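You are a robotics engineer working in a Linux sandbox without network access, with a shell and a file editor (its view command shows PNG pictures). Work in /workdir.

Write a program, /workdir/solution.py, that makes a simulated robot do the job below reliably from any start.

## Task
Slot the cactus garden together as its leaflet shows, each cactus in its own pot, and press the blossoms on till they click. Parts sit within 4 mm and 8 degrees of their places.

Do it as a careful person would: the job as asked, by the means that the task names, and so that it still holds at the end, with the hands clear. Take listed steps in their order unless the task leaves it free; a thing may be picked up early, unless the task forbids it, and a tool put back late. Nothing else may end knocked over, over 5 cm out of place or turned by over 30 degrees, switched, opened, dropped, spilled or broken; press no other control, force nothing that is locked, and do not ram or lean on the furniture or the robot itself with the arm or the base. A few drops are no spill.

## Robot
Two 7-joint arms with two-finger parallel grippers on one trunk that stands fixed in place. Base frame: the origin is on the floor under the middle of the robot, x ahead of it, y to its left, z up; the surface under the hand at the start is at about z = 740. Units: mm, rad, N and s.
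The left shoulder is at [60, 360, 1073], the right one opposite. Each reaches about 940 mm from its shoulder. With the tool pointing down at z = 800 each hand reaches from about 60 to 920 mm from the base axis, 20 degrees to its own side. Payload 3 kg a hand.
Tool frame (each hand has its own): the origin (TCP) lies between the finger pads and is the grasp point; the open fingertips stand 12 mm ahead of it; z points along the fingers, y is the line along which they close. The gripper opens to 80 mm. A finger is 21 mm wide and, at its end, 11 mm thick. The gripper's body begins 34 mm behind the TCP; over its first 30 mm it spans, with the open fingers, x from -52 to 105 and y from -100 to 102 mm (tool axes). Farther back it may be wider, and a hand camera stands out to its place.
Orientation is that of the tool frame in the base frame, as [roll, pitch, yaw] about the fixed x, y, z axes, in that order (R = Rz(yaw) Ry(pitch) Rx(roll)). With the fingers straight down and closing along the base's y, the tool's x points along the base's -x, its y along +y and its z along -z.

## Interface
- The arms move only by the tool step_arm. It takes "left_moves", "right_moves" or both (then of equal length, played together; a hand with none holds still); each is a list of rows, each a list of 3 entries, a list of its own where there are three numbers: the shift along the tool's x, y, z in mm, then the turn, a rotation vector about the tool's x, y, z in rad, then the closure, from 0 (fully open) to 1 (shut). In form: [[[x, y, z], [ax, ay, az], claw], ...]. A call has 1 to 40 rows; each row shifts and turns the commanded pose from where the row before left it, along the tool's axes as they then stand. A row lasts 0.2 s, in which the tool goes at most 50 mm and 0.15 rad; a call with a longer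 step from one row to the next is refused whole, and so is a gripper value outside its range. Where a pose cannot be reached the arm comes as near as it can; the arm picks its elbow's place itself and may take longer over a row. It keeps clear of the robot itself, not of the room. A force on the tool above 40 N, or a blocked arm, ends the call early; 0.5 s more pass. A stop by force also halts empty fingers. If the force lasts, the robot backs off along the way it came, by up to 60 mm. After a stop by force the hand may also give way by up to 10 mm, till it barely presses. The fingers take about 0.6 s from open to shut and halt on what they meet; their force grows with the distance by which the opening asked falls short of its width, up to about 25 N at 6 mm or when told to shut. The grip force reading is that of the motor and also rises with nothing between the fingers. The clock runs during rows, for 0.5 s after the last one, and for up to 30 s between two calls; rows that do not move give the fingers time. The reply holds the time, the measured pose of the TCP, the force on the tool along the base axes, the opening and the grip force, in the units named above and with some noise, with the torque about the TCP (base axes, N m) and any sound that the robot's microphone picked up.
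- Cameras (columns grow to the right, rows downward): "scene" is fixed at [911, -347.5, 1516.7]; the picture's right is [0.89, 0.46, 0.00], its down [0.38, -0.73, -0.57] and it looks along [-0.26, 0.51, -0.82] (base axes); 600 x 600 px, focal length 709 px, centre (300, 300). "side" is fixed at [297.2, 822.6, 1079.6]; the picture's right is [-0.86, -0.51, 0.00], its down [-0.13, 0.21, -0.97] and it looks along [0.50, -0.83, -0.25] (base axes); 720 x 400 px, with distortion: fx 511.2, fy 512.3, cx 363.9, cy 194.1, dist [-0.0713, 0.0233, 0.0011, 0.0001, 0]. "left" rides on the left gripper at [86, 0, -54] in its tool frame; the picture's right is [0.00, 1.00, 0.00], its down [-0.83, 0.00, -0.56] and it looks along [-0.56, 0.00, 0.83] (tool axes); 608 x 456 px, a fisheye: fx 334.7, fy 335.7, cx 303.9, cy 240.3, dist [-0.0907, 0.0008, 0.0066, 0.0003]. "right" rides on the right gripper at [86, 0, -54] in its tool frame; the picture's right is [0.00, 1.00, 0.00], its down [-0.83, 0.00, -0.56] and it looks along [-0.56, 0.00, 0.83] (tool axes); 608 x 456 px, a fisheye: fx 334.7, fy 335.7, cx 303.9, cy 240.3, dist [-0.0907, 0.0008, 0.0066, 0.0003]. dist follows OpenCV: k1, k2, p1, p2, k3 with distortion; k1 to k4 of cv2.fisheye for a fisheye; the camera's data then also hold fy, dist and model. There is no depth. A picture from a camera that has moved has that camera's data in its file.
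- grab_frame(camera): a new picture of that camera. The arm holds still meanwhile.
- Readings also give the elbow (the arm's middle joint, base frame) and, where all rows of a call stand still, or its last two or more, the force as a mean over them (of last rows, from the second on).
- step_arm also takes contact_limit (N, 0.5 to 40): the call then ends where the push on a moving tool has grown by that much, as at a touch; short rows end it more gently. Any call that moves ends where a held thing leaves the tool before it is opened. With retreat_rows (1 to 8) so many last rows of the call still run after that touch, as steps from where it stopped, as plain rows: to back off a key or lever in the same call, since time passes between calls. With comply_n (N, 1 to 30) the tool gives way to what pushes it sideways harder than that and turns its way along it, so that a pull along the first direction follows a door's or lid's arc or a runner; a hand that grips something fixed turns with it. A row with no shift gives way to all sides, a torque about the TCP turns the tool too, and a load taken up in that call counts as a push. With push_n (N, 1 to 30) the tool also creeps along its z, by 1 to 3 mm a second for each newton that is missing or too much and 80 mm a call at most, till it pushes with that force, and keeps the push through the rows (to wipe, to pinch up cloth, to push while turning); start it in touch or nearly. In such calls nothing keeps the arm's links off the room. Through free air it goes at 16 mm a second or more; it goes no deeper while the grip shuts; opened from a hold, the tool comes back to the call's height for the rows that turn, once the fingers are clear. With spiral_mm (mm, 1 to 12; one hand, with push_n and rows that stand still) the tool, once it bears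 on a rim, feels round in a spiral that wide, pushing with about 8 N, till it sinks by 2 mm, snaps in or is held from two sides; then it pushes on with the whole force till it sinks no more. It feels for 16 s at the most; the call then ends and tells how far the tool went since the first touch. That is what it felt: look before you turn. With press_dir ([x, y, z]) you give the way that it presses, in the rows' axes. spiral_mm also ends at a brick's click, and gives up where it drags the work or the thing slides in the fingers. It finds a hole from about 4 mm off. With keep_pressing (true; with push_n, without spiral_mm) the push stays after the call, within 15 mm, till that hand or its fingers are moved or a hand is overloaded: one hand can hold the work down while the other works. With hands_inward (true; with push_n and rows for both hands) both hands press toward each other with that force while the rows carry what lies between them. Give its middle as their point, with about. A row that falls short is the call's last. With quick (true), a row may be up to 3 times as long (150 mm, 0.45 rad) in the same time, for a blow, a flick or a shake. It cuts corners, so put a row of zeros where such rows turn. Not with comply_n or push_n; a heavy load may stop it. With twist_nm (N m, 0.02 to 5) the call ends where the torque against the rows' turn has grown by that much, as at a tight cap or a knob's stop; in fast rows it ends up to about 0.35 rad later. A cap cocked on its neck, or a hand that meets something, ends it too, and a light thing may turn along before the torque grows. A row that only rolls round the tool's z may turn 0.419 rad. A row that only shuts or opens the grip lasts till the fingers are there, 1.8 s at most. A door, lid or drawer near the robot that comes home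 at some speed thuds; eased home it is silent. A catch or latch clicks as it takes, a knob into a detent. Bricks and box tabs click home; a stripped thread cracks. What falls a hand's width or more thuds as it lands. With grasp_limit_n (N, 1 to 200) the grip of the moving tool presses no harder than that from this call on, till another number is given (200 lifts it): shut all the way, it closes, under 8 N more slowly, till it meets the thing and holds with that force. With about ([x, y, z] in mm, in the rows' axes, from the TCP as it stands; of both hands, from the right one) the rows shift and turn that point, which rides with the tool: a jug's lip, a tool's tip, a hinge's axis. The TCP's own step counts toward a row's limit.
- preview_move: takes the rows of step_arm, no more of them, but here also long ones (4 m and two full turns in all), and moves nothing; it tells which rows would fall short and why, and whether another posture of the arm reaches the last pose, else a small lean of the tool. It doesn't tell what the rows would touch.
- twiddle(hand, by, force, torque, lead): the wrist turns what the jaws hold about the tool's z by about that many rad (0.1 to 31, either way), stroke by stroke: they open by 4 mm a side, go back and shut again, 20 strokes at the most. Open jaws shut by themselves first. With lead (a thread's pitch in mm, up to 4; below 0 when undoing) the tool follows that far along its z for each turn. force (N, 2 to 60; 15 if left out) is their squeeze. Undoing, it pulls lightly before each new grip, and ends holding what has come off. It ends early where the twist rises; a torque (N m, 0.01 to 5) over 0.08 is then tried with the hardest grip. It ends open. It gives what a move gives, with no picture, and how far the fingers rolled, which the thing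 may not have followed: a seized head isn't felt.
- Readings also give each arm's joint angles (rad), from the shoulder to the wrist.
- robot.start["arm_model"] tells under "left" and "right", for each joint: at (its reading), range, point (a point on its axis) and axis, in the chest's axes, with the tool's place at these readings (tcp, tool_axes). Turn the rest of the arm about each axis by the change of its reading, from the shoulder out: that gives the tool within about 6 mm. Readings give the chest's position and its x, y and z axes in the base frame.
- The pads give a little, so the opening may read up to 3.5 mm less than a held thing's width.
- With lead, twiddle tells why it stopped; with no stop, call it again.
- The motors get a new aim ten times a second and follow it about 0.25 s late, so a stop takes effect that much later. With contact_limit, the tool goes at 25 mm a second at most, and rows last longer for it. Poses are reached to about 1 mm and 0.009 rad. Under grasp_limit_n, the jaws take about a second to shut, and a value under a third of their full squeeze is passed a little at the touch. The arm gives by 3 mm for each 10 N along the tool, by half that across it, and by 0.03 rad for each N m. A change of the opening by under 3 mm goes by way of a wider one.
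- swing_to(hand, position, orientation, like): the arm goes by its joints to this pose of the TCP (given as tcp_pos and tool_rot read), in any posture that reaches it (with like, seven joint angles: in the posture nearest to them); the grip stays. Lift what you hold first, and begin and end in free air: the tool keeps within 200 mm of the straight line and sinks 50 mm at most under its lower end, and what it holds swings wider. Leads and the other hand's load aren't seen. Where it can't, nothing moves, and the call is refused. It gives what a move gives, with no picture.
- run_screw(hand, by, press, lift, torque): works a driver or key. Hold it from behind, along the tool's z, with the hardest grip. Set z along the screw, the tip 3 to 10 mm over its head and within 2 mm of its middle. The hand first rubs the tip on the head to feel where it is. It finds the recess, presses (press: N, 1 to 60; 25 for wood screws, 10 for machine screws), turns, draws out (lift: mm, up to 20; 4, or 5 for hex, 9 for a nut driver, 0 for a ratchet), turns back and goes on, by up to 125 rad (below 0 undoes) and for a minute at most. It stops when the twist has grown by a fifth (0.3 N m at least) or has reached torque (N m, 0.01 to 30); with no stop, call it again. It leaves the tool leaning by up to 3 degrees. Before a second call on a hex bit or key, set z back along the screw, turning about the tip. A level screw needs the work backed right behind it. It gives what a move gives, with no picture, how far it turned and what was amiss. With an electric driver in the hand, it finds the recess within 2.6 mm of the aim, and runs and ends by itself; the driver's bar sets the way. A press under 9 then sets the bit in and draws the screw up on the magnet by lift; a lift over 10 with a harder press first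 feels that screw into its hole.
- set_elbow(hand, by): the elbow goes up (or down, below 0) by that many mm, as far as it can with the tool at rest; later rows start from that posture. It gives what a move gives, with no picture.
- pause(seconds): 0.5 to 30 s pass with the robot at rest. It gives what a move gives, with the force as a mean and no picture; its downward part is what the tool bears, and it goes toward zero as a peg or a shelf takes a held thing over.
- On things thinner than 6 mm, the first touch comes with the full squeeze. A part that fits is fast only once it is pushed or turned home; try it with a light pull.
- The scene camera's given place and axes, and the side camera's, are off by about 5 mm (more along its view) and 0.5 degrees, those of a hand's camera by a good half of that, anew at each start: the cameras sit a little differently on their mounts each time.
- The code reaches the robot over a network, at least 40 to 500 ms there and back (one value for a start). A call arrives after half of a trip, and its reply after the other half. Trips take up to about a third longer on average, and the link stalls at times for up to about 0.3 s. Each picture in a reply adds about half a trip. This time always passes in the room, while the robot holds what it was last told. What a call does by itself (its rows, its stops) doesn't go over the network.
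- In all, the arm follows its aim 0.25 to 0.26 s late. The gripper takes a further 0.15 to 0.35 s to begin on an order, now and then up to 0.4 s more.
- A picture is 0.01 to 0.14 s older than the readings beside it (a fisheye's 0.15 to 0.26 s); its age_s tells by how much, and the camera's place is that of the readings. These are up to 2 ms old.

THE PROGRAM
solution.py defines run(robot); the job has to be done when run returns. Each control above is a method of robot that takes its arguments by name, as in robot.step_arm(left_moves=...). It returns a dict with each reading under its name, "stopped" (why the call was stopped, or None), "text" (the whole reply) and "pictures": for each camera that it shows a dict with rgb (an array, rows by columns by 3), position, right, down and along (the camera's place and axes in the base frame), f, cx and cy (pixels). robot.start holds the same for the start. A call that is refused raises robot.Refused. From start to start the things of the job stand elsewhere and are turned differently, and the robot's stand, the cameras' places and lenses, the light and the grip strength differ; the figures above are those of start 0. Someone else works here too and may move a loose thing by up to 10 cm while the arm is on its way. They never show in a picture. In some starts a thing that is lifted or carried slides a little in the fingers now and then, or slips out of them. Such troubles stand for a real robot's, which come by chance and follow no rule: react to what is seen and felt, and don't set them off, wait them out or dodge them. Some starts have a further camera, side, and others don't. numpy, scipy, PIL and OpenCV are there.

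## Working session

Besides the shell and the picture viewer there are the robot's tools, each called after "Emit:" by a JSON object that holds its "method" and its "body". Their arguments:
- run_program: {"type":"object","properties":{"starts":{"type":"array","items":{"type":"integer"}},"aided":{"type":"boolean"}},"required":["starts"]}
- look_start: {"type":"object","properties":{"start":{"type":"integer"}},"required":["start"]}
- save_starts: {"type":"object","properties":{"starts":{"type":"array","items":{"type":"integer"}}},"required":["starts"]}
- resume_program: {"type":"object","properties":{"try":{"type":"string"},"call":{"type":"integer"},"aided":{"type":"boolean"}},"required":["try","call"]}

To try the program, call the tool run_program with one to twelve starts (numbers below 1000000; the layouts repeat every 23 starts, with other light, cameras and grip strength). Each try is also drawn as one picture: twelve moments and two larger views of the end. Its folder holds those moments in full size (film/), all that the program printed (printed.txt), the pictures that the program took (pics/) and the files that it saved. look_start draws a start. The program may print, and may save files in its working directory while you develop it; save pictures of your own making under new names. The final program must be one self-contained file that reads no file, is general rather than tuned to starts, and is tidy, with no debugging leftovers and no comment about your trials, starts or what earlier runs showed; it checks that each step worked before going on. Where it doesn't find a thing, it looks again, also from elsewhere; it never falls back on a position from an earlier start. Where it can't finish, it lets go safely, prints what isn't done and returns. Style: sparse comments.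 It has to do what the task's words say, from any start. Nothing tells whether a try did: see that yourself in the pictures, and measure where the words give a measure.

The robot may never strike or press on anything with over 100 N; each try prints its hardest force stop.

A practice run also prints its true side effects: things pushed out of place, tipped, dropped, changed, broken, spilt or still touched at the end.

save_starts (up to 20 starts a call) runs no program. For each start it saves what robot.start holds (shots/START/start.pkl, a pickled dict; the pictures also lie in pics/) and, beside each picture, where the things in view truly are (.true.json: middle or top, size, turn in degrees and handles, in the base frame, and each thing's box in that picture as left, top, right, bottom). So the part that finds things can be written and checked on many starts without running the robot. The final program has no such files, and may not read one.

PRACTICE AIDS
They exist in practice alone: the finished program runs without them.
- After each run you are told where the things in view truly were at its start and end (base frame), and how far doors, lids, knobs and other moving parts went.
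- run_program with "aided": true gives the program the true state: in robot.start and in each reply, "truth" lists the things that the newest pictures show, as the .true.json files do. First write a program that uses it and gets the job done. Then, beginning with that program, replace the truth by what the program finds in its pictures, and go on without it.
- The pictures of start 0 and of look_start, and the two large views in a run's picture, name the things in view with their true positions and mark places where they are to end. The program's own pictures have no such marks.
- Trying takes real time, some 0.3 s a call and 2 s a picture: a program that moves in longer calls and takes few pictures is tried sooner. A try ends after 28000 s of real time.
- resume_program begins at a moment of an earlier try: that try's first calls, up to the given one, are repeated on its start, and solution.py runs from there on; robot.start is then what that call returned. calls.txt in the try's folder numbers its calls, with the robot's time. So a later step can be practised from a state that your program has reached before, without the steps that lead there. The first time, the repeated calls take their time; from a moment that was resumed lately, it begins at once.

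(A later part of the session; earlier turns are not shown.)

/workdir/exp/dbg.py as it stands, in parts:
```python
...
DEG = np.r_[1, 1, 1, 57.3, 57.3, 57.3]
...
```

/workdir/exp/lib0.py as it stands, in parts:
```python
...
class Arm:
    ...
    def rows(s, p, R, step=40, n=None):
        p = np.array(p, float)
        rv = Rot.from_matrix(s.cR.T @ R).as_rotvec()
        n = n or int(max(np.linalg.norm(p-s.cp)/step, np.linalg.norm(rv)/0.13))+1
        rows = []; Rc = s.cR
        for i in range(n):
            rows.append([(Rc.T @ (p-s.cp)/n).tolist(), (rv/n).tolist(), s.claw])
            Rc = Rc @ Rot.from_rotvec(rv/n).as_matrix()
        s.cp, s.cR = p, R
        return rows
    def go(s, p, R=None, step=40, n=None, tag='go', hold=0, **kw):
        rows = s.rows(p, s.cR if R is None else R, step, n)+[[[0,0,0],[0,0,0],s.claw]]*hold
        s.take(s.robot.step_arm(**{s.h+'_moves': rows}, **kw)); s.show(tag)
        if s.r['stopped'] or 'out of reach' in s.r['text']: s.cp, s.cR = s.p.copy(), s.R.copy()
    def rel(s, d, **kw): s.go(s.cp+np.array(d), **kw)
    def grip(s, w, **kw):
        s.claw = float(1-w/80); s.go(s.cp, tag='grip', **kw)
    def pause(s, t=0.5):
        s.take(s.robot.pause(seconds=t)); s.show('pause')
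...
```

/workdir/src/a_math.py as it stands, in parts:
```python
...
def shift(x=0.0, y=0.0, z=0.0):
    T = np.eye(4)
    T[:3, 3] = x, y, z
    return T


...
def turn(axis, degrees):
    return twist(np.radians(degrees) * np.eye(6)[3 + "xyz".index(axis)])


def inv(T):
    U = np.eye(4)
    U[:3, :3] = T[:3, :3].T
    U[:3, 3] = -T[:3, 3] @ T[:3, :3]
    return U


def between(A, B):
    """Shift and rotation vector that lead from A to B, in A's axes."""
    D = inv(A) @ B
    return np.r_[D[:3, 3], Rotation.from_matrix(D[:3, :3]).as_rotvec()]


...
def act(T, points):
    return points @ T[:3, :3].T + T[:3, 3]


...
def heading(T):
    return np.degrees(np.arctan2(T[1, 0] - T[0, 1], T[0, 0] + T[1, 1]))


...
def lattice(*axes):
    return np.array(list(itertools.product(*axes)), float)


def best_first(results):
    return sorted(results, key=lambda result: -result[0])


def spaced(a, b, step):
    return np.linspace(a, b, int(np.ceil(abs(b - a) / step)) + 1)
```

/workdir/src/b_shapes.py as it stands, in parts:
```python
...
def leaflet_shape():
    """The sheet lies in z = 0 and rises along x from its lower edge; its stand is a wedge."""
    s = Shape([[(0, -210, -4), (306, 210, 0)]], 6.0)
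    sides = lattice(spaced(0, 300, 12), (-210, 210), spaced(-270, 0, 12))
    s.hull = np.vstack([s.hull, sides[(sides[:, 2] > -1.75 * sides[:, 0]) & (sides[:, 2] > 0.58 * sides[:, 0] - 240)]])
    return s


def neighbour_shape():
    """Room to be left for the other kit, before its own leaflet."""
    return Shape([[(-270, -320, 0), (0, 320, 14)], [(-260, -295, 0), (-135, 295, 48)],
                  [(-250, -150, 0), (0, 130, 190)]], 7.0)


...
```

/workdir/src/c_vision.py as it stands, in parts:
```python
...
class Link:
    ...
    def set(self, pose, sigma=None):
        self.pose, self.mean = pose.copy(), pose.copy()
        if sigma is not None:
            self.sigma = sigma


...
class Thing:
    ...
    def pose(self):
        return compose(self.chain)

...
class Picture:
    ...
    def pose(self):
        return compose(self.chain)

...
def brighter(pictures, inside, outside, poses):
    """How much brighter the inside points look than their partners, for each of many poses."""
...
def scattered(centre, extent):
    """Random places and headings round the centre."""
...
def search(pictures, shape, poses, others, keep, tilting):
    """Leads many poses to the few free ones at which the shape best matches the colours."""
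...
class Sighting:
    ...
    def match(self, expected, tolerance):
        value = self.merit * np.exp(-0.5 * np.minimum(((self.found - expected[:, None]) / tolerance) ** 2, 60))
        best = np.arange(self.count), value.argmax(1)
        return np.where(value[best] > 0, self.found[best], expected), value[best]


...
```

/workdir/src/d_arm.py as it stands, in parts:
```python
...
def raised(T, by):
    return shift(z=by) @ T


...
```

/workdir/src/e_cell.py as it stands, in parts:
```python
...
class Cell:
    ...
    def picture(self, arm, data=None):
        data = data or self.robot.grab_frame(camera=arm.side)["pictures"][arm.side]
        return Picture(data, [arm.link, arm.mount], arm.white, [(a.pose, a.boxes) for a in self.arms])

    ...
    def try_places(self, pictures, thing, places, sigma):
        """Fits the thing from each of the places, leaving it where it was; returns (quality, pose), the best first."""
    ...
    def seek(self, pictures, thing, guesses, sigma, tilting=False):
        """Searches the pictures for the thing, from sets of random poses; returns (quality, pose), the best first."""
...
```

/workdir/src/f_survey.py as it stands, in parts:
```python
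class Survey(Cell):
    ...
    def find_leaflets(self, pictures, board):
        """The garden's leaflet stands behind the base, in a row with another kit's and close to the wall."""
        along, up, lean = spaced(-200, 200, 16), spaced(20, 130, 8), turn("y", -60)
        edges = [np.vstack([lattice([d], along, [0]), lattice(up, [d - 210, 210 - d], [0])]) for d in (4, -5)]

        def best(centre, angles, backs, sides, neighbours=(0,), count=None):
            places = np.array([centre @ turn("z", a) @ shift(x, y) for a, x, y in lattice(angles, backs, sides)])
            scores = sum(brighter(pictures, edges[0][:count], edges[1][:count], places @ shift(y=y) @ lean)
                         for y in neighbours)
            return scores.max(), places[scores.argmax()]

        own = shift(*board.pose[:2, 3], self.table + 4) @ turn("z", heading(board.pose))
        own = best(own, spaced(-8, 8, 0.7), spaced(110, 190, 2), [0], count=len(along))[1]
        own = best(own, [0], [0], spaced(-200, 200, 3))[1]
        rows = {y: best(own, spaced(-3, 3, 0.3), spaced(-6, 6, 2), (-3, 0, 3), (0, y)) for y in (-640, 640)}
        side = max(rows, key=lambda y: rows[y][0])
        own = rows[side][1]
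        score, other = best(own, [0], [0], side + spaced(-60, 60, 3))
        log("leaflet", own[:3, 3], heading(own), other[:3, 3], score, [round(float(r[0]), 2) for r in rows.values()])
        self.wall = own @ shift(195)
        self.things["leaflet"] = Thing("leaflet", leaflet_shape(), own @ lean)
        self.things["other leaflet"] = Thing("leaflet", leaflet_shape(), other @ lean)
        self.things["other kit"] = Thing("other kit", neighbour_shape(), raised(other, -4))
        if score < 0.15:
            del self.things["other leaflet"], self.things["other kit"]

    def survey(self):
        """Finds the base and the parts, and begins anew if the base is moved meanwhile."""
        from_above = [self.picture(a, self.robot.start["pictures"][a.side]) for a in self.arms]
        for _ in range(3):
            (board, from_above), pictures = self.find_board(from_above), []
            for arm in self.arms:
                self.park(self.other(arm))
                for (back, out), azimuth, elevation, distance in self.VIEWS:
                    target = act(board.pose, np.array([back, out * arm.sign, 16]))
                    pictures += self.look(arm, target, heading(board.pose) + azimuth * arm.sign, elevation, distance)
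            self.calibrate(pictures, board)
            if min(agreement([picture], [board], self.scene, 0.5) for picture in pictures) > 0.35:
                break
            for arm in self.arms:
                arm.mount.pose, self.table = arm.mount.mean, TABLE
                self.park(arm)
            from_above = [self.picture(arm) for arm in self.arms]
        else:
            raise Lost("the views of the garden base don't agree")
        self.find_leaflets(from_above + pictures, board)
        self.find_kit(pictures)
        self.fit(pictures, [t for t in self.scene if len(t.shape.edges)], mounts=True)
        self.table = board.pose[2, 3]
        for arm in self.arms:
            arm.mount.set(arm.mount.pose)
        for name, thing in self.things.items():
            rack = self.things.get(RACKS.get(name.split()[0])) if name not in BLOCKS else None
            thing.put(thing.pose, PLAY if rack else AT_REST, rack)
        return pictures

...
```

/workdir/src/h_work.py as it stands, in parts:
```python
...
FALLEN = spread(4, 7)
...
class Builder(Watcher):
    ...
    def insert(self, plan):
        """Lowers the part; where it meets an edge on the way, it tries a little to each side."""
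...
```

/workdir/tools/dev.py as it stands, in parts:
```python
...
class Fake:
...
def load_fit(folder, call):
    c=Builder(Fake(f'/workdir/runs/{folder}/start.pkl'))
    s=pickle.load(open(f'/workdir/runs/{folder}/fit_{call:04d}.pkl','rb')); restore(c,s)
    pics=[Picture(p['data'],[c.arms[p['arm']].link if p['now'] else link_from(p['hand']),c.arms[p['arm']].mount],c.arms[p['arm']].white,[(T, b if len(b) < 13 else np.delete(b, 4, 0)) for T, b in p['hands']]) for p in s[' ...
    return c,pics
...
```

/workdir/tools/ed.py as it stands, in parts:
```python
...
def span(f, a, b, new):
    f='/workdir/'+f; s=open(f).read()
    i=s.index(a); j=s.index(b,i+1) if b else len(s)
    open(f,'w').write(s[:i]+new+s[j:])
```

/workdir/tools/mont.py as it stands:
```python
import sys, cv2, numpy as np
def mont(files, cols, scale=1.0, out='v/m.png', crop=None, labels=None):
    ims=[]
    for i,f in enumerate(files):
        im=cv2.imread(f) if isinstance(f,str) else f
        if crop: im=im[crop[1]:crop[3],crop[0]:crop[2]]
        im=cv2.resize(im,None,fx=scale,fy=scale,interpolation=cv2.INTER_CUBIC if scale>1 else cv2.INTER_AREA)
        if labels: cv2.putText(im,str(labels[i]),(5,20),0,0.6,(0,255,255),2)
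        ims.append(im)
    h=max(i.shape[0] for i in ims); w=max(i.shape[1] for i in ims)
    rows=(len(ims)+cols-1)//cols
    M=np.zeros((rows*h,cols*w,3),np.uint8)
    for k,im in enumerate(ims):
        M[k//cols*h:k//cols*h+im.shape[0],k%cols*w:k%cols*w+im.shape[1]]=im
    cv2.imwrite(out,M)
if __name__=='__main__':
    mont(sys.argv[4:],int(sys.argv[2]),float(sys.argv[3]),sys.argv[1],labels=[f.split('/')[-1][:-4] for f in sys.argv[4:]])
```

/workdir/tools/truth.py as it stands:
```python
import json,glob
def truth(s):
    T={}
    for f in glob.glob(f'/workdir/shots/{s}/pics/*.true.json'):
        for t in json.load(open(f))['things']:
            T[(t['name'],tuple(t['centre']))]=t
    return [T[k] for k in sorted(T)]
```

```bash
cd /workdir; export OMP_NUM_THREADS=1 OPENBLAS_NUM_THREADS=1; cat > /tmp/t4.py <<'E'
exec(open('/workdir/tools/dev.py').read())
import os
for folder in sys.argv[1:]:
    call = int(sorted(glob.glob(f'/workdir/runs/{folder}/fit_*.pkl'))[0][-8:-4])
    c, pics = load_fit(folder, call)
    above = [c.picture(a, c.robot.start['pictures'][a.side]) for a in Builder(Fake(f'/workdir/runs/{folder}/start.pkl')).arms]
    pics = above + pics
    along, up, lean = spaced(-200, 200, 16), spaced(20, 130, 8), turn("y", -60)
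    edges = [np.vstack([lattice([d], along, [0]), lattice(up, [d - 210, 210 - d], [0])]) for d in (4, -5)]
    own = c.things['leaflet'].pose @ inv(lean)
    ys = np.arange(-900, 900, 3.)
    P = np.array([own @ shift(y=y) @ lean for y in ys])
    sc = brighter(pics, edges[0], edges[1], P)
    n = len(along)
    sides = brighter(pics, edges[0][n:], edges[1][n:], P)
    from scipy.signal import find_peaks
    for name, v in (('all', sc), ('sides', sides)):
        pk = find_peaks(v, distance=5)[0]; pk = pk[np.argsort(-v[pk])[:8]]
        print(folder, name, [(int(P[i][1, 3]), round(float(v[i]), 2)) for i in pk])
    if folder.endswith('40'):
        ims=[np.clip(p.data['rgb'][:,:,::-1]*1.6,0,255).astype(np.uint8) for p in pics]
        cv2.imwrite('/workdir/v/a.png', np.vstack([np.hstack([cv2.resize(i,None,fx=.6,fy=.6) for i in ims[k:k+4]]) for k in range(0,len(ims)-3,4)]))
E
python3 /tmp/t4.py 036_start40 035_start35 036_start39 036_start42 036_start41
```

```text
036_start40 all [(162, 0.55), (-554, 0.51), (15, 0.42), (87, 0.4), (57, 0.38), (120, 0.37), (249, 0.36), (291, 0.36)]
036_start40 sides [(-554, 0.46), (162, 0.38), (-89, 0.29), (15, 0.26), (378, 0.26), (-59, 0.25), (306, 0.22), (291, 0.22)]
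035_start35 all [(-600, 0.45), (89, 0.41), (-45, 0.21), (-696, 0.21), (5, 0.2), (176, 0.2), (-12, 0.19), (71, 0.18)]
035_start35 sides [(-600, 0.54), (89, 0.4), (-249, 0.2), (668, 0.18), (-57, 0.17), (-696, 0.17), (176, 0.16), (305, 0.16)]
036_start39 all [(34, 0.62), (-598, 0.54), (-109, 0.4), (169, 0.39), (-685, 0.37), (-214, 0.37), (-811, 0.36), (16, 0.36)]
036_start39 sides [(34, 0.56), (-598, 0.5), (-214, 0.38), (-109, 0.37), (-367, 0.32), (169, 0.31), (286, 0.3), (-811, 0.28)]
036_start42 all [(84, 0.58), (-554, 0.58), (-59, 0.42), (-764, 0.42), (66, 0.39), (0, 0.37), (-17, 0.36), (135, 0.35)]
036_start42 sides [(-554, 0.54), (84, 0.44), (-764, 0.34), (-59, 0.32), (-164, 0.27), (300, 0.26), (336, 0.25), (225, 0.23)]
036_start41 all [(-651, 0.6), (-12, 0.5), (-861, 0.38), (-816, 0.36), (-666, 0.35), (116, 0.34), (-735, 0.33), (-717, 0.33)]
036_start41 sides [(-651, 0.56), (-15, 0.43), (-264, 0.33), (-159, 0.32), (-861, 0.28), (239, 0.28), (122, 0.27), (206, 0.22)]
```

View /workdir/v/a.png

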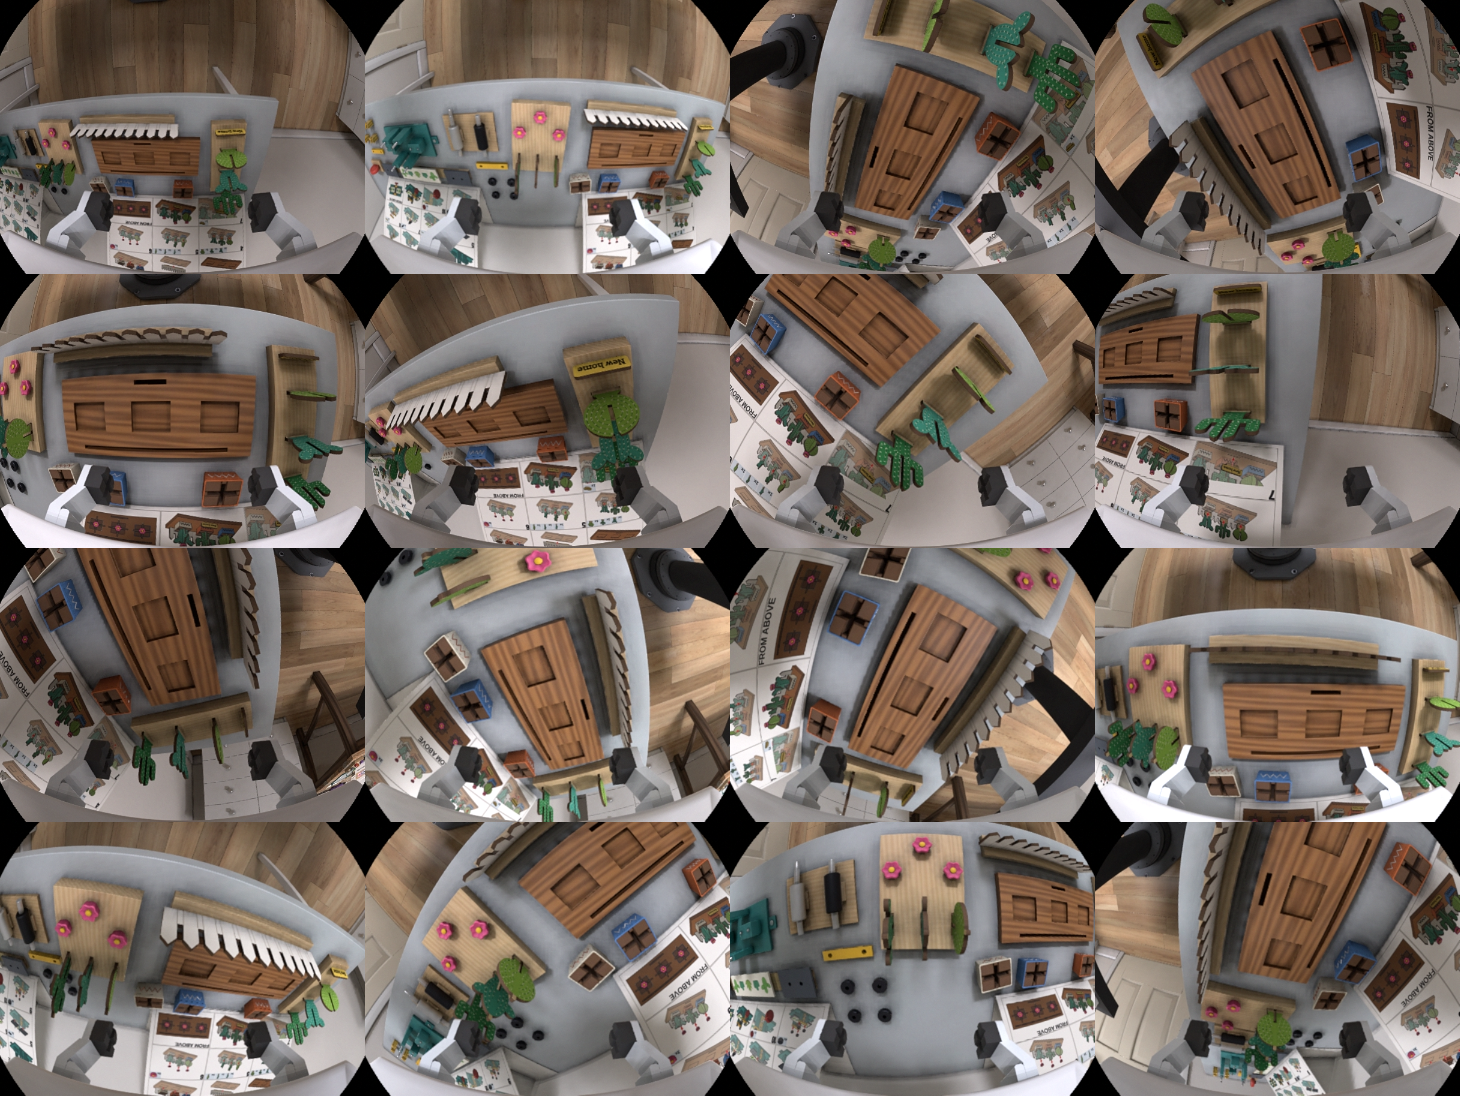

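```bash
cd /workdir; export OMP_NUM_THREADS=1 OPENBLAS_NUM_THREADS=1; cat > /tmp/e.py <<'E'
import sys; sys.path.insert(0,'/workdir/tools'); from ed import *
f='src/f_survey.py'
span(f, '''        rows = {y: best(own''', '''    def survey(self):''', '''        rows = []
        for side in (-1, 1):
            row = best(own, spaced(-3, 3, 0.3), spaced(-6, 6, 2), (-3, 0, 3), (0, 660 * side))[1]
            rows.append((*best(row, [0], [0], side * spaced(480, 900, 3)), row))
        score, other, own = best_first(rows)[0]
        log("leaflet", own[:3, 3], heading(own), other[:3, 3], [round(float(r[0]), 2) for r in rows])
        self.wall = own @ shift(195)
        self.things["leaflet"] = Thing("leaflet", leaflet_shape(), own @ lean)
        self.things["other leaflet"] = Thing("leaflet", leaflet_shape(), other @ lean)
        self.things["other kit"] = Thing("other kit", neighbour_shape(), raised(other, -4))
        if score < 0.3:
            del self.things["other leaflet"], self.things["other kit"]

''')
E
python3 /tmp/e.py; cat > tools/leaf.py <<'E'
exec(open('/workdir/tools/dev.py').read())
import os, re
def log(*a): print(folder, *[np.round(x, 2) if not isinstance(x, str) else '' for x in a], end=' ')
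done = set()
for folder in sorted(os.listdir('/workdir/runs'))[::-1]:
    fits = sorted(glob.glob(f'/workdir/runs/{folder}/fit_*.pkl'))
    m = re.search(r'start(\d+)$', folder)
    if not fits or not m or int(fits[0][-8:-4]) > 70 or int(m[1]) in done or int(m[1]) % 2 != int(sys.argv[1]): continue
    try: c, pics = load_fit(folder, int(fits[0][-8:-4]))
    except Exception as e: continue
    if len(pics) < 8: continue
    done.add(int(m[1]))
    b = Builder(Fake(f'/workdir/runs/{folder}/start.pkl'))
    for a, o in zip(b.arms, c.arms): a.mount = o.mount
    above = [b.picture(a, b.robot.start['pictures'][a.side]) for a in b.arms]
    c.find_leaflets(above + pics, c.things['base'])
    d = inv(c.things['leaflet'].pose) @ c.things['other leaflet'].pose if 'other kit' in c.things else None
    print('L%d' % (int(m[1]) % 23), d is not None and round(d[1, 3]), 'rack to kit', d is not None and round(min(act(inv(c.things['other kit'].pose), act(c.things['pegged rack'].pose, c.things['pegged rack'].shape.hull))[:, 1]) - 295), flush=True)
E
(timeout 560 python3 tools/leaf.py 0 > /tmp/l0.txt 2>&1 &); timeout 560 python3 tools/leaf.py 1 > /tmp/l1.txt 2>&1; sleep 10; cat /tmp/l0.txt /tmp/l1.txt
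```

```text
036_start42  [847.52  85.05 744.41] 0.5 [ 853.14 -556.93  744.41] [0.48 0.09] L19 -642 rack to kit 34
036_start40  [853.49 162.18 744.  ] -0.23 [ 850.64 -554.82  744.  ] [0.52 0.07] L17 -717 rack to kit 29
032_start34  [847.53 -15.27 743.7 ] 0.26 [ 850.44 -654.27  743.7 ] [0.58 0.09] L11 -639 rack to kit 42
030_start44  [846.65  86.51 744.05] 0.01 [ 846.8  -549.49  744.05] [0.53 0.08] L21 -636 rack to kit 31
030_start38  [848.03 -14.78 743.84] 0.12 [ 849.41 -653.78  743.84] [0.47 0.08] L15 -639 rack to kit 52
030_start30  [846.31 -14.85 744.16] 0.35 [ 850.23 -653.84  744.16] [0.59 0.1 ] L7 -639 rack to kit 39
030_start28  [846.72  35.69 744.72] 0.32 [ 850.27 -603.3   744.72] [0.59 0.08] L5 -639 rack to kit 52
030_start26  [848.58  84.64 743.74] 0.22 [ 851.   -554.36  743.74] [0.58 0.13] L3 -639 rack to kit 51
030_start24  [847.12  35.75 744.1 ] 0.32 [ 850.66 -606.24  744.1 ] [0.54 0.09] L1 -642 rack to kit 45
029_start20  [849.44 -14.73 744.66] 0.2 [ 851.7  -653.72  744.66] [0.54 0.1 ] L20 -639 rack to kit 60
029_start2  [853.06  -6.59 743.55] -0.25 [ 850.27 -651.58  743.55] [0.56 0.07] L2 -645 rack to kit 43
029_start18  [848.15 -15.51 744.48] 0.26 [ 851.06 -654.5   744.48] [0.53 0.09] L18 -639 rack to kit 39
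028_start8  [850.24  -8.83 743.93] 0.04 [ 850.68 -650.83  743.93] [0.44 0.07] L8 -642 rack to kit 65
028_start6  [846.95 134.69 745.78] 0.34 [ 850.78 -504.3   745.78] [0.58 0.1 ] L6 -639 rack to kit 50
028_start4  [846.85 -14.75 744.4 ] 0.12 [ 848.23 -653.75  744.4 ] [0.57 0.08] L4 -639 rack to kit 36
025_start22  [846.61 -14.93 743.83] 0.31 [ 850.04 -653.92  743.83] [0.57 0.1 ] L22 -639 rack to kit 34
025_start16  [846.08  34.63 743.92] 0.37 [ 850.22 -601.36  743.92] [0.53 0.07] L16 -636 rack to kit 58
025_start10  [ 679.74 -118.42  744.87] 45.3 [1136.06 -570.02  744.87] [0.57 0.13] L10 -642 rack to kit 80
019_start12  [846.47  86.48 744.28] 0.29 [ 849.99 -603.51  744.28] [0.52 0.08] L12 -690 rack to kit 64
017_start0  [847.77 133.03 743.27] -0.27 [ 844.76 -502.97  743.27] [0.59 0.09] L0 -636 rack to kit 65
036_start45  [845.58 -16.09 744.61] 0.46 [ 850.71 -655.07  744.61] [0.46 0.11] L22 -639 rack to kit 36
036_start43  [847.79 -15.95 744.68] 0.33 [ 851.45 -654.94  744.68] [0.52 0.08] L20 -639 rack to kit 62
036_start41  [848.56 -15.05 743.63] 0.26 [ 851.44 -654.04  743.63] [0.6  0.08] L18 -639 rack to kit 38
036_start39  [848.38  31.42 744.22] 0.28 [ 851.47 -604.57  744.22] [0.52 0.08] L16 -636 rack to kit 61
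034_start31  [850.25  -8.98 743.74] 0.02 [ 850.42 -653.98  743.74] [0.56 0.08] L8 -645 rack to kit 68
034_start27  [848.96 -13.22 744.62] 0.16 [ 850.72 -655.22  744.62] [0.63 0.08] L4 -642 rack to kit 38
032_start33  [ 678.28 -119.76  743.91] 45.3 [1132.45 -569.26  743.91] [0.59 0.1 ] L10 -639 rack to kit 77
032_start29  [846.81 134.79 744.38] 0.41 [ 851.34 -504.19  744.38] [0.54 0.09] L6 -639 rack to kit 50
032_start25  [851.31  -8.5  744.67] -0.01 [ 851.17 -653.5   744.67] [0.53 0.07] L2 -645 rack to kit 46
030_start37  [847.94  86.16 744.86] 0.27 [ 850.99 -552.84  744.86] [0.54 0.09] L14 -639 rack to kit 43
030_start23  [848.81 135.86 743.25] 0.36 [ 852.83 -503.13  743.25] [0.55 0.08] L0 -639 rack to kit 68
029_start9  [848.22 -13.84 743.99] 0.09 [ 849.2  -652.84  743.99] [0.56 0.06] L9 -639 rack to kit 56
029_start17  [853.86 162.34 744.01] -0.18 [ 851.66 -551.65  744.01] [0.53 0.09] L17 -714 rack to kit 26
029_start13  [847.41  35.97 744.27] 0.29 [ 850.6  -603.02  744.27] [0.57 0.08] L13 -639 rack to kit 44
028_start3  [848.6   83.28 743.78] 0.27 [ 851.64 -555.72  743.78] [0.44 0.1 ] L3 -639 rack to kit 52
028_start11  [848.12 -15.52 744.63] 0.2 [ 850.38 -654.51  744.63] [0.52 0.09] L11 -639 rack to kit 42
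025_start5  [846.98  35.83 744.42] 0.29 [ 850.22 -603.17  744.42] [0.61 0.11] L5 -639 rack to kit 52
025_start1  [846.81  35.45 744.97] 0.28 [ 849.92 -603.54  744.97] [0.59 0.11] L1 -639 rack to kit 42
020_start19  [847.66  85.04 744.05] 0.51 [ 853.38 -553.93  744.05] [0.5  0.08] L19 -639 rack to kit 31
```

```bash
cd /workdir; grep "blue pot" runs/036_start39/moves.txt | head -30; sed -n 1,16p runs/036_start39/log.txt | cut -c1-900; cat tools/show.py; ls runs/036_start39/fit_00[0-7]*
```

```text
1 blue pot [805.0, -49.0, 756.0] yaw -94.0 tilt 0 FIRST
32 blue pot [816.0, -78.0, 756.0] yaw -94.0 tilt 0
55 blue pot [804.0, -81.0, 756.0] yaw -71.0 tilt 0
56 blue pot [805.0, -81.0, 781.0] yaw -71.0 tilt 0
57 blue pot [804.0, -81.0, 806.0] yaw -71.0 tilt 0
59 blue pot [804.0, -81.0, 822.0] yaw -71.0 tilt 0
60 blue pot [664.0, 150.0, 821.0] yaw -41.0 tilt 1
61 blue pot [664.0, 151.0, 798.0] yaw -41.0 tilt 1
65 blue pot [664.0, 151.0, 788.0] yaw -40.0 tilt 5
72 blue pot [663.0, 150.0, 780.0] yaw -40.0 tilt 5
73 blue pot [663.0, 148.0, 772.0] yaw -42.0 tilt 0
187 blue pot [664.0, 148.0, 797.0] yaw -42.0 tilt 0
188 blue pot [664.0, 148.0, 822.0] yaw -42.0 tilt 0
190 blue pot [709.0, 150.0, 802.0] yaw -90.0 tilt 13
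194 blue pot [709.0, 151.0, 782.0] yaw -90.0 tilt 13
201 blue pot [709.0, 152.0, 771.0] yaw -89.0 tilt 13
202 blue pot [709.0, 155.0, 766.0] yaw -89.0 tilt 0
leaflet [849.94  35.59 744.  ] 0.24 [ 852.62 -601.41  744.  ] 0.46 [0.98, 0.71]
leaflet [848.35  34.27 744.23] -0.03 [ 847.97 -602.73  744.23] 0.55 [1.15, 0.67]
find fence block [0.38, 0.3, 0.3, 0.22] [593.8   52.4  739.72]
find pegged tall [0.38, 0.19, 0.18, 0.17] [ 754.77 -231.69  744.1 ]
find pegged paddle [0.35, 0.16] [ 754.1  -189.56  743.78]
base [0.4 0.3 0.2] 0.3; fence [-0.2  0.4  0.5] 0.2; broad round [0.3 0.1 0.3] -0.3; broad tall [0.2 0.2 0. ] -0.4; broad paddle [ 0.2 -0.3  0.2] -0.2; pegged round [-0.5 -0.4  0.2] 0.1; pegged tall [-0.2  0.4  0.1] -0.1 tilt 3; pegged paddle [-0.8 -0.4 -0.1] -0.0; sign [0.7 0.3 0.3] -0.2; blossom 0 [-0.6  0.7 -0.4] 30.0; blossom 1 [-0.2  0.7 -0.5] 29.7; blossom 2 [-0.9  0.1 -0.4] 29.8; blue pot [-0.1 -0.2  0.6] 0.5; orange pot [-0.4  0.2  0.8] -0.4; cream pot [-0.1 -0.   0.7] 0.1
#30 surveyed t=47 cpu=80
blue pot r w67 t15 y-157 e0/0 r5,12 s23,36 c42 @[-36  68]/-15 
  wide blue pot [1.   1.61] [-5.1  10.62  0.18 -0.24 -0.06 -1.22]
  agree [0.42]
TROUBLE the blue pot stands otherwise than was thought
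#33 trouble t=82 cpu=133
blue pot r w67 t8 y15 e0/0 r5,7 s14,26 c41 @[-36  68]/-15 
  wide blue pot [1.   1.79] [-6.65 15.68  0.03 -0.03 -0.26  0.05]
  agree [0.42]
TROUBLE the blue pot stands otherwise than was thought
exec(open('/workdir/tools/dev.py').read())
# show.py folder call names(comma) scale [crop radius]
c,pics=load_fit(sys.argv[1],int(sys.argv[2]))
things=[c.things[n] for n in sys.argv[3].split(',')]
sc=float(sys.argv[4]) if len(sys.argv)>4 else 1.5
ims=[]
for p in pics:
    crop=None
    if len(sys.argv)>5:
        r=int(sys.argv[5]); z=float(sys.argv[6]) if len(sys.argv)>6 else 10
        uv=p.project(act(inv(p.pose)@things[0].pose,np.array([[0,0,z]])))[0][0]
        crop=(max(0,uv[0]-r),max(0,uv[1]-r),max(0,uv[0]-r)+2*r,max(0,uv[1]-r)+2*r)
    ims.append(overlay(p,things,c.scene,sc,crop,gain=1.3))
mont(ims,2,1,'/workdir/v/a.png')
runs/036_start39/fit_0030.pkl
runs/036_start39/fit_0033.pkl
runs/036_start39/fit_0040.pkl
runs/036_start39/fit_0047.pkl
runs/036_start39/fit_0051.pkl
runs/036_start39/fit_0064.pkl
runs/036_start39/fit_0068.pkl
runs/036_start39/fit_0076.pkl
```

```bash
cd /workdir; export OMP_NUM_THREADS=1 OPENBLAS_NUM_THREADS=1; sed -n 17,36p runs/036_start39/log.txt | cut -c1-200; for k in 64 76; do python3 tools/show.py 036_start39 $k "blue pot" 3 110 16; cp v/a.png v/b$k.png; done; python3 -c "
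import cv2,numpy as np
a,b=cv2.imread('/workdir/v/b64.png'),cv2.imread('/workdir/v/b76.png'); cv2.imwrite('/workdir/v/a.png',np.vstack([a,cv2.resize(b,(a.shape[1],a.shape[0]))]))"
```

```text
#40 trouble t=120 cpu=191
blue pot r w65 t8 y7 e0/0 r4,10 s14,26 c44 @[-36  68]/-15 
  agree [0.42]
  agree [0.55]
 pick [-1.32  0.42  0.1   0.16  0.65  0.57] [0.41, 0.54]
 width 51.5 65.19 [0.3 0.  0.5]
 in hand 51.5 [-1.88 -2.31 -1.07 -0.83  0.05 24.95] [0.23 0.23 0.22 0.2  0.19]
blue pot r w52 t7 y47 e0/0 r29,7 s19,19 c27 @[-36  96]/50 HELD
  wide blue pot [1.   1.18 1.38 1.23 1.33] [ 1.7   0.81  9.67  0.25 -4.94  0.58]
  agree [0.24 0.64]
 slip [ 1.37  0.78  9.94  0.22 -5.09  0.62] off [-3.37  0.24 15.56  0.43  4.95 -0.9 ] True
  agree [0.27 0.65]
 slip [ 1.35  0.75 10.01  0.23 -5.02  0.61] off [-0.23  0.75  4.9   0.04 -0.05  0.09] True
#70 hover blue pot t=200 cpu=262
 insert [0. 0.] -4.46 False 
  wide blue pot [1.  1.3] [ 7.33  1.39  0.35 -0.47 -0.61 -2.43]
  agree [0.29]
 placed [ 7.37  1.37  0.47 -0.5  -0.62 -2.39]
blue pot l w53 t25 y-2 e13/5 r-14,-17 s29,52 c16 
cream pot l w53 t22 y-179 e0/0 r9,9 s25,49 c13 @[-36 -96]/0 
```

View /workdir/v/a.png

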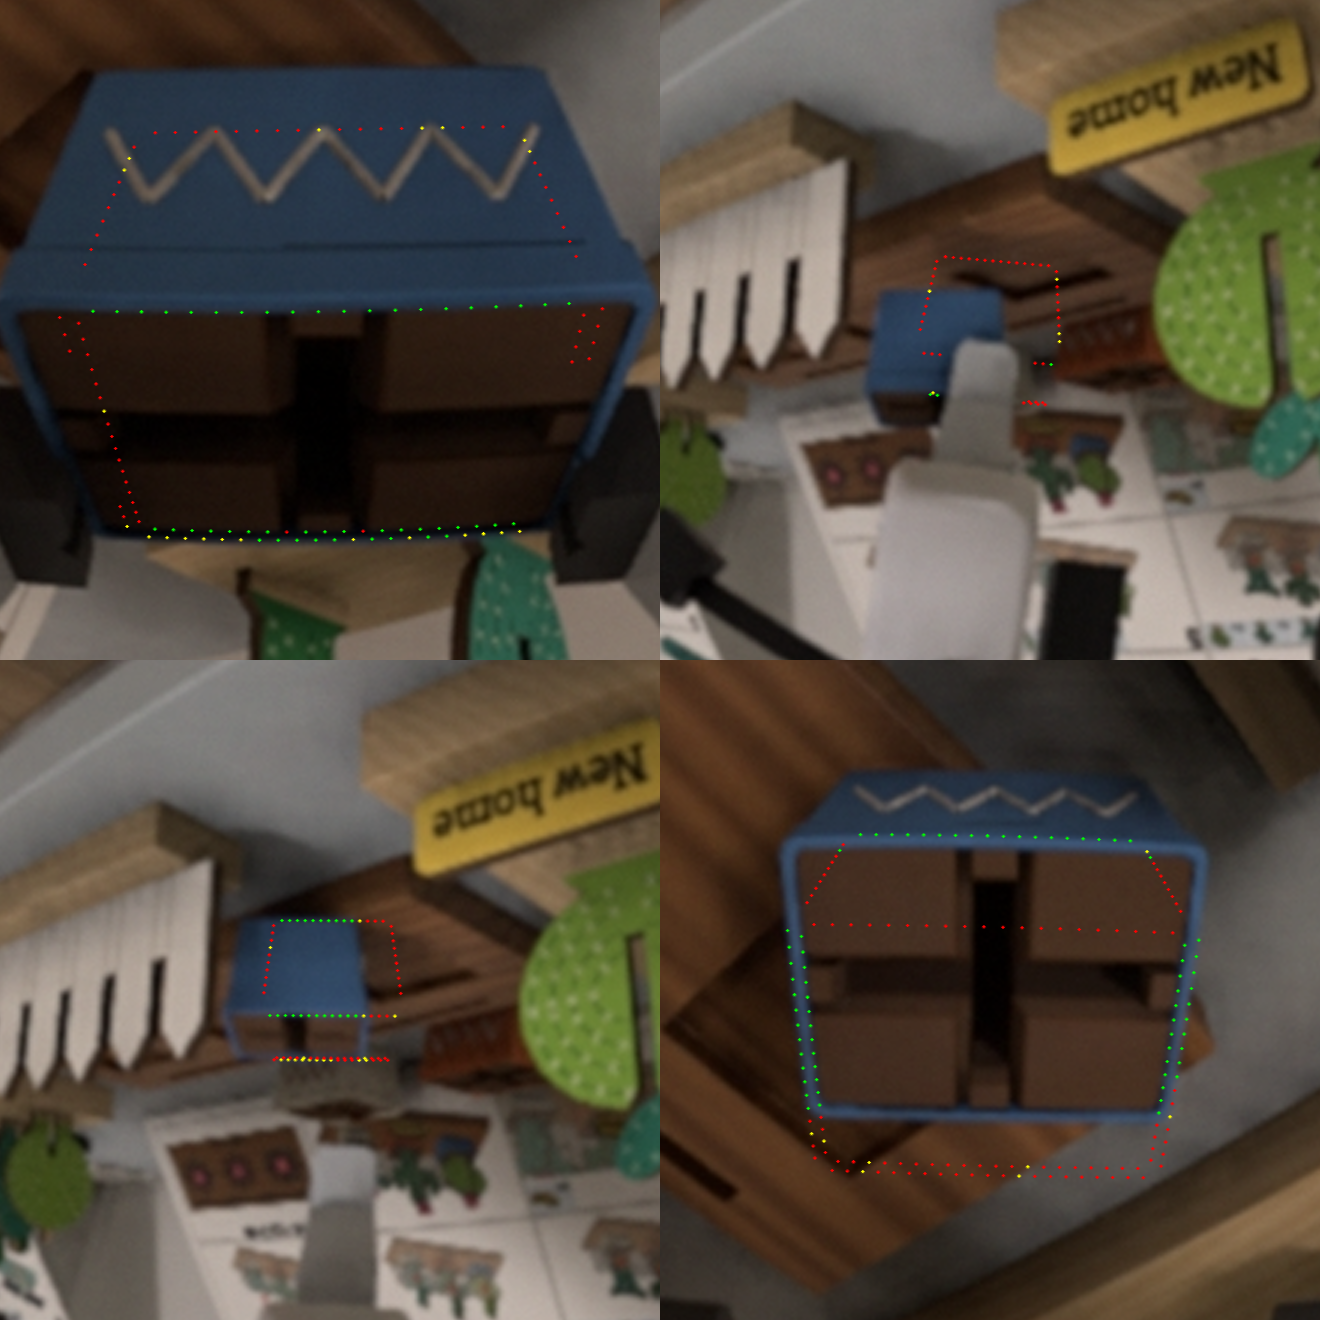

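```bash
cd /workdir; python3 - <<'E'
import glob,re,collections,numpy as np
S=collections.defaultdict(list)
for f in sorted(glob.glob('runs/02[89]_*/log.txt')+glob.glob('runs/030_*/log.txt')+glob.glob('runs/036_*/log.txt')):
    L=open(f).read().split('\n'); cur=None
    for i,l in enumerate(L):
        m=re.match(r'(\w+ pot|fence|broad|pegged|blossom|sign)\b.* [lr] w\d',l)
        if m: cur='pot' if 'pot' in m[1] else m[1]; held='HELD' in l
        if l.startswith('  agree') and cur:
            v=[float(x) for x in re.findall(r'[\d.]+',l)]
            nxt=L[i+1]
            ctx='hover' if nxt.startswith(' slip') else 'placed' if nxt.startswith(' placed') else 'slid' if nxt.startswith(' slid') else 'trouble' if nxt.startswith('TROUBLE') else 'look'
            S[cur,ctx].append((v[0],f[5:-8]))
            if ctx=='hover': S[cur,'host'].append((v[1],f[5:-8]))
        if l.startswith(' in hand'):
            v=[float(x) for x in re.findall(r'[\d.]+',l.split('[')[-1])]
            S[cur,'inhand'].append((v[0],f[5:-8]))
for k in sorted(S):
    v=sorted(S[k]); print(k,len(v),'med %.2f'%np.median([a for a,_ in v]),[(a,b) for a,b in v[:5]])
E
```

```text
('blossom', 'host') 148 med 0.41 [(0.34, '030_start26'), (0.34, '030_start26'), (0.34, '036_start39'), (0.34, '036_start39'), (0.34, '036_start43')]
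('blossom', 'hover') 148 med 0.36 [(0.3, '036_start40'), (0.31, '029_start2'), (0.31, '036_start43'), (0.31, '036_start43'), (0.31, '036_start45')]
('blossom', 'inhand') 75 med 0.42 [(0.28, '028_start6'), (0.28, '036_start42'), (0.29, '030_start23'), (0.29, '030_start30'), (0.3, '028_start6')]
('blossom', 'look') 152 med 0.49 [(0.38, '036_start41'), (0.41, '028_start6'), (0.42, '029_start20'), (0.42, '029_start9'), (0.42, '030_start26')]
('blossom', 'placed') 74 med 0.44 [(0.33, '036_start40'), (0.38, '030_start26'), (0.39, '030_start37'), (0.4, '029_start9'), (0.4, '030_start24')]
('broad', 'host') 154 med 0.64 [(0.54, '028_start11'), (0.54, '030_start26'), (0.54, '036_start39'), (0.55, '030_start30'), (0.56, '029_start13')]
('broad', 'hover') 154 med 0.50 [(0.42, '028_start11'), (0.42, '028_start11'), (0.42, '036_start39'), (0.44, '028_start11'), (0.44, '030_start24')]
('broad', 'look') 156 med 0.51 [(0.35, '029_start13'), (0.37, '028_start11'), (0.37, '036_start45'), (0.38, '036_start43'), (0.38, '036_start45')]
('broad', 'placed') 77 med 0.49 [(0.37, '029_start13'), (0.37, '030_start30'), (0.37, '036_start39'), (0.37, '036_start45'), (0.38, '030_start24')]
('fence', 'host') 60 med 0.60 [(0.48, '029_start2'), (0.5, '029_start2'), (0.5, '029_start9'), (0.51, '029_start2'), (0.52, '029_start2')]
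('fence', 'hover') 60 med 0.58 [(0.47, '036_start45'), (0.49, '036_start45'), (0.5, '036_start43'), (0.51, '029_start2'), (0.53, '028_start11')]
('fence', 'look') 50 med 0.60 [(0.46, '030_start26'), (0.5, '028_start11'), (0.5, '029_start13'), (0.5, '036_start45'), (0.51, '028_start4')]
('fence', 'placed') 25 med 0.58 [(0.51, '029_start2'), (0.51, '030_start30'), (0.52, '036_start39'), (0.52, '036_start45'), (0.53, '028_start11')]
('pegged', 'host') 152 med 0.48 [(0.32, '036_start39'), (0.32, '036_start39'), (0.36, '036_start45'), (0.36, '036_start45'), (0.37, '030_start26')]
('pegged', 'hover') 152 med 0.52 [(0.38, '036_start42'), (0.4, '029_start2'), (0.4, '036_start42'), (0.41, '029_start13'), (0.41, '036_start42')]
('pegged', 'look') 150 med 0.43 [(0.29, '036_start43'), (0.32, '028_start11'), (0.32, '028_start11'), (0.32, '036_start43'), (0.33, '036_start43')]
('pegged', 'placed') 75 med 0.45 [(0.34, '036_start42'), (0.36, '036_start39'), (0.37, '028_start4'), (0.37, '036_start39'), (0.37, '036_start45')]
('pot', 'host') 238 med 0.58 [(0.3, '036_start39'), (0.34, '036_start39'), (0.35, '030_start28'), (0.39, '029_start18'), (0.39, '029_start18')]
('pot', 'hover') 238 med 0.58 [(0.24, '036_start39'), (0.27, '036_start39'), (0.38, '036_start39'), (0.41, '028_start4'), (0.42, '030_start38')]
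('pot', 'inhand') 115 med 0.61 [(0.17, '029_start9'), (0.2, '030_start38'), (0.23, '036_start39'), (0.37, '028_start3'), (0.41, '029_start2')]
('pot', 'look') 317 med 0.59 [(0.29, '030_start30'), (0.38, '029_start2'), (0.4, '028_start11'), (0.4, '036_start43'), (0.41, '028_start4')]
('pot', 'placed') 113 med 0.59 [(0.29, '036_start39'), (0.47, '036_start42'), (0.47, '036_start45'), (0.48, '028_start6'), (0.5, '029_start2')]
('pot', 'slid') 38 med 0.57 [(0.48, '029_start20'), (0.48, '036_start40'), (0.49, '028_start4'), (0.49, '030_start30'), (0.5, '036_start39')]
('pot', 'trouble') 5 med 0.42 [(0.13, '030_start30'), (0.35, '036_start39'), (0.42, '036_start39'), (0.42, '036_start39'), (0.53, '036_start39')]
('sign', 'host') 65 med 0.34 [(0.24, '036_start45'), (0.27, '030_start30'), (0.27, '036_start45'), (0.28, '030_start30'), (0.29, '036_start42')]
('sign', 'hover') 65 med 0.38 [(0.29, '028_start11'), (0.31, '030_start26'), (0.32, '028_start11'), (0.32, '029_start9'), (0.32, '030_start28')]
('sign', 'look') 66 med 0.45 [(0.22, '028_start11'), (0.25, '030_start30'), (0.33, '030_start44'), (0.33, '036_start39'), (0.35, '028_start11')]
('sign', 'placed') 26 med 0.35 [(0.27, '030_start26'), (0.28, '036_start39'), (0.3, '029_start13'), (0.32, '028_start8'), (0.32, '036_start43')]
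('sign', 'trouble') 1 med 0.24 [(0.24, '028_start3')]
```

```bash
cd /workdir; export OMP_NUM_THREADS=1 OPENBLAS_NUM_THREADS=1; grep -B4 -A7 -E "in hand .*\[0\.(17|2 )" runs/029_start9/log.txt runs/030_start38/log.txt | cut -d/ -f3- | cut -c1-170; cat > /tmp/t5.py <<'E'
exec(open('/workdir/tools/dev.py').read())
c, pics = load_fit('036_start39', 64)
arm = c.arms[1]; part = arm.held
arm.slip.pose = np.eye(4)
print(inv(arm.pose) @ part.pose)
for f0 in (0,):
  for offs in ((0,), (0, 10, -10)):
    t0 = time.time()
    places = [shift(*arm.pose[:3, 0] * x) @ part.pose @ turn("z", f * part.shape.guise) for f in np.linspace(-0.53, 0.53, 9) for x in offs]
    sigma = np.r_[np.array([0.16, 0.16, 0.06]) * part.shape.height, np.radians([2, 2, 6])]
    r = c.try_places(pics[:1], part, places, sigma)
    print(offs, [(round(q, 2), (between(part.pose, T) * DEG).round(1)) for q, T in r[:2]], time.time() - t0)
pads = arm.pose @ turn("x", 90)
guesses = scattered(pads, (35, 35)) @ inv(pads) @ part.pose
r = c.try_places(pics, part, [part.pose], FALLEN) + c.seek(pics, part, [guesses], FALLEN, True)
print([(round(q, 2), (between(part.pose, T) * DEG).round(1)) for q, T in best_first(r)[:4]])
E
python3 /tmp/t5.py
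```

```text
log.txt-  agree [0.51]
log.txt-  agree [0.61]
log.txt- pick [-0.87  0.15 -0.33 -0.65  0.25 -0.13] [0.5, 0.59]
log.txt- width 51.7 53.0 [0.6 0.8 0. ]
log.txt: in hand 51.7 [-1.23  2.67 -0.27 -1.23  1.18 10.91] [0.17 0.16 0.16 0.15 0.15]
log.txt-orange pot l w52 t6 y-10 e4/2 r30,2 s43,27 c12 HELD
log.txt-  wide orange pot [1.   1.33 1.73 1.58 1.49] [-0.89 -2.03  9.35 -3.45  2.44  5.02]
log.txt-  agree [0.53 0.61]
log.txt- slip [-0.74 -2.78  9.94 -4.25 -0.4  10.61] off [  1.66  -0.57  23.63   9.23  -0.69 -10.39] True
log.txt-  agree [0.53 0.61]
log.txt- slip [-0.84 -2.82 10.05 -3.77 -0.51 10.95] off [ 0.63 -0.22 12.57  4.62 -0.2  -0.5 ] True
log.txt-#172 hover orange pot t=361 cpu=85
--
log.txt-  agree [0.52]
log.txt-  agree [0.68]
log.txt- pick [-0.08 -0.05 -0.16 -0.4  -0.34 -0.19] [0.5, 0.67]
log.txt- width 51.7 53.0 [-0.8 -1.5  0.1]
log.txt: in hand 51.7 [ -2.3    1.03  -0.85  -0.97  -0.21 -12.86] [0.2  0.17 0.16 0.16 0.14]
log.txt-blue pot l w52 t0 y15 e0/0 r30,12 s58,52 c11 @[-36  82]/0 HELD
log.txt-  wide blue pot [1.   1.1  8.4  6.36 9.15] [ -2.82  -0.56  17.23  -2.73   0.23 -12.96]
log.txt-  agree [0.64 0.57]
log.txt- slip [ -2.75  -0.56  17.13  -2.66   0.29 -12.89] off [ 2.09  0.39  7.69  2.49  0.7  12.82] True
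log.txt-  agree [0.62 0.58]
log.txt- slip [ -2.7   -0.6   17.1   -2.59   0.24 -12.61] off [ 0.42  0.39  4.96  0.02 -0.11 -0.15] True
log.txt-#179 hover blue pot t=368 cpu=104
[[ 0.99 -0.04 -0.14  2.15]
 [-0.04 -1.   -0.01  1.41]
 [-0.14  0.02 -0.99 34.1 ]
 [ 0.    0.    0.    1.  ]]
(0,) [(np.float64(0.17), array([-0.3,  0.2,  0.3,  0.4,  0.5, -0.4])), (np.float64(0.16), array([ 1.4, -2.1, -1. ,  0.6, -0.3,  9.2]))] 0.670365571975708
(0, 10, -10) [(np.float64(0.52), array([15.3,  0.7, -0.5,  1.3, -1.1, -2.1])), (np.float64(0.52), array([15.3,  0.6, -0.5,  1.2, -1.1, -1.9]))] 1.98392915725708
[(np.float64(0.49), array([15.4,  0.4, -0.4,  0.8, -1.2, -1.5])), (np.float64(0.34), array([15.9, -4.8, -1. , -5.4, -3.8, 91.5])), (np.float64(0.27), array([  23.5,   -5.9,   16.8,   -8. , -133.9,  -24.1])), (np.float64(0.26), array([  1.5,   1.3,  29.9, 131. ,  87.2,  12.2]))]
```

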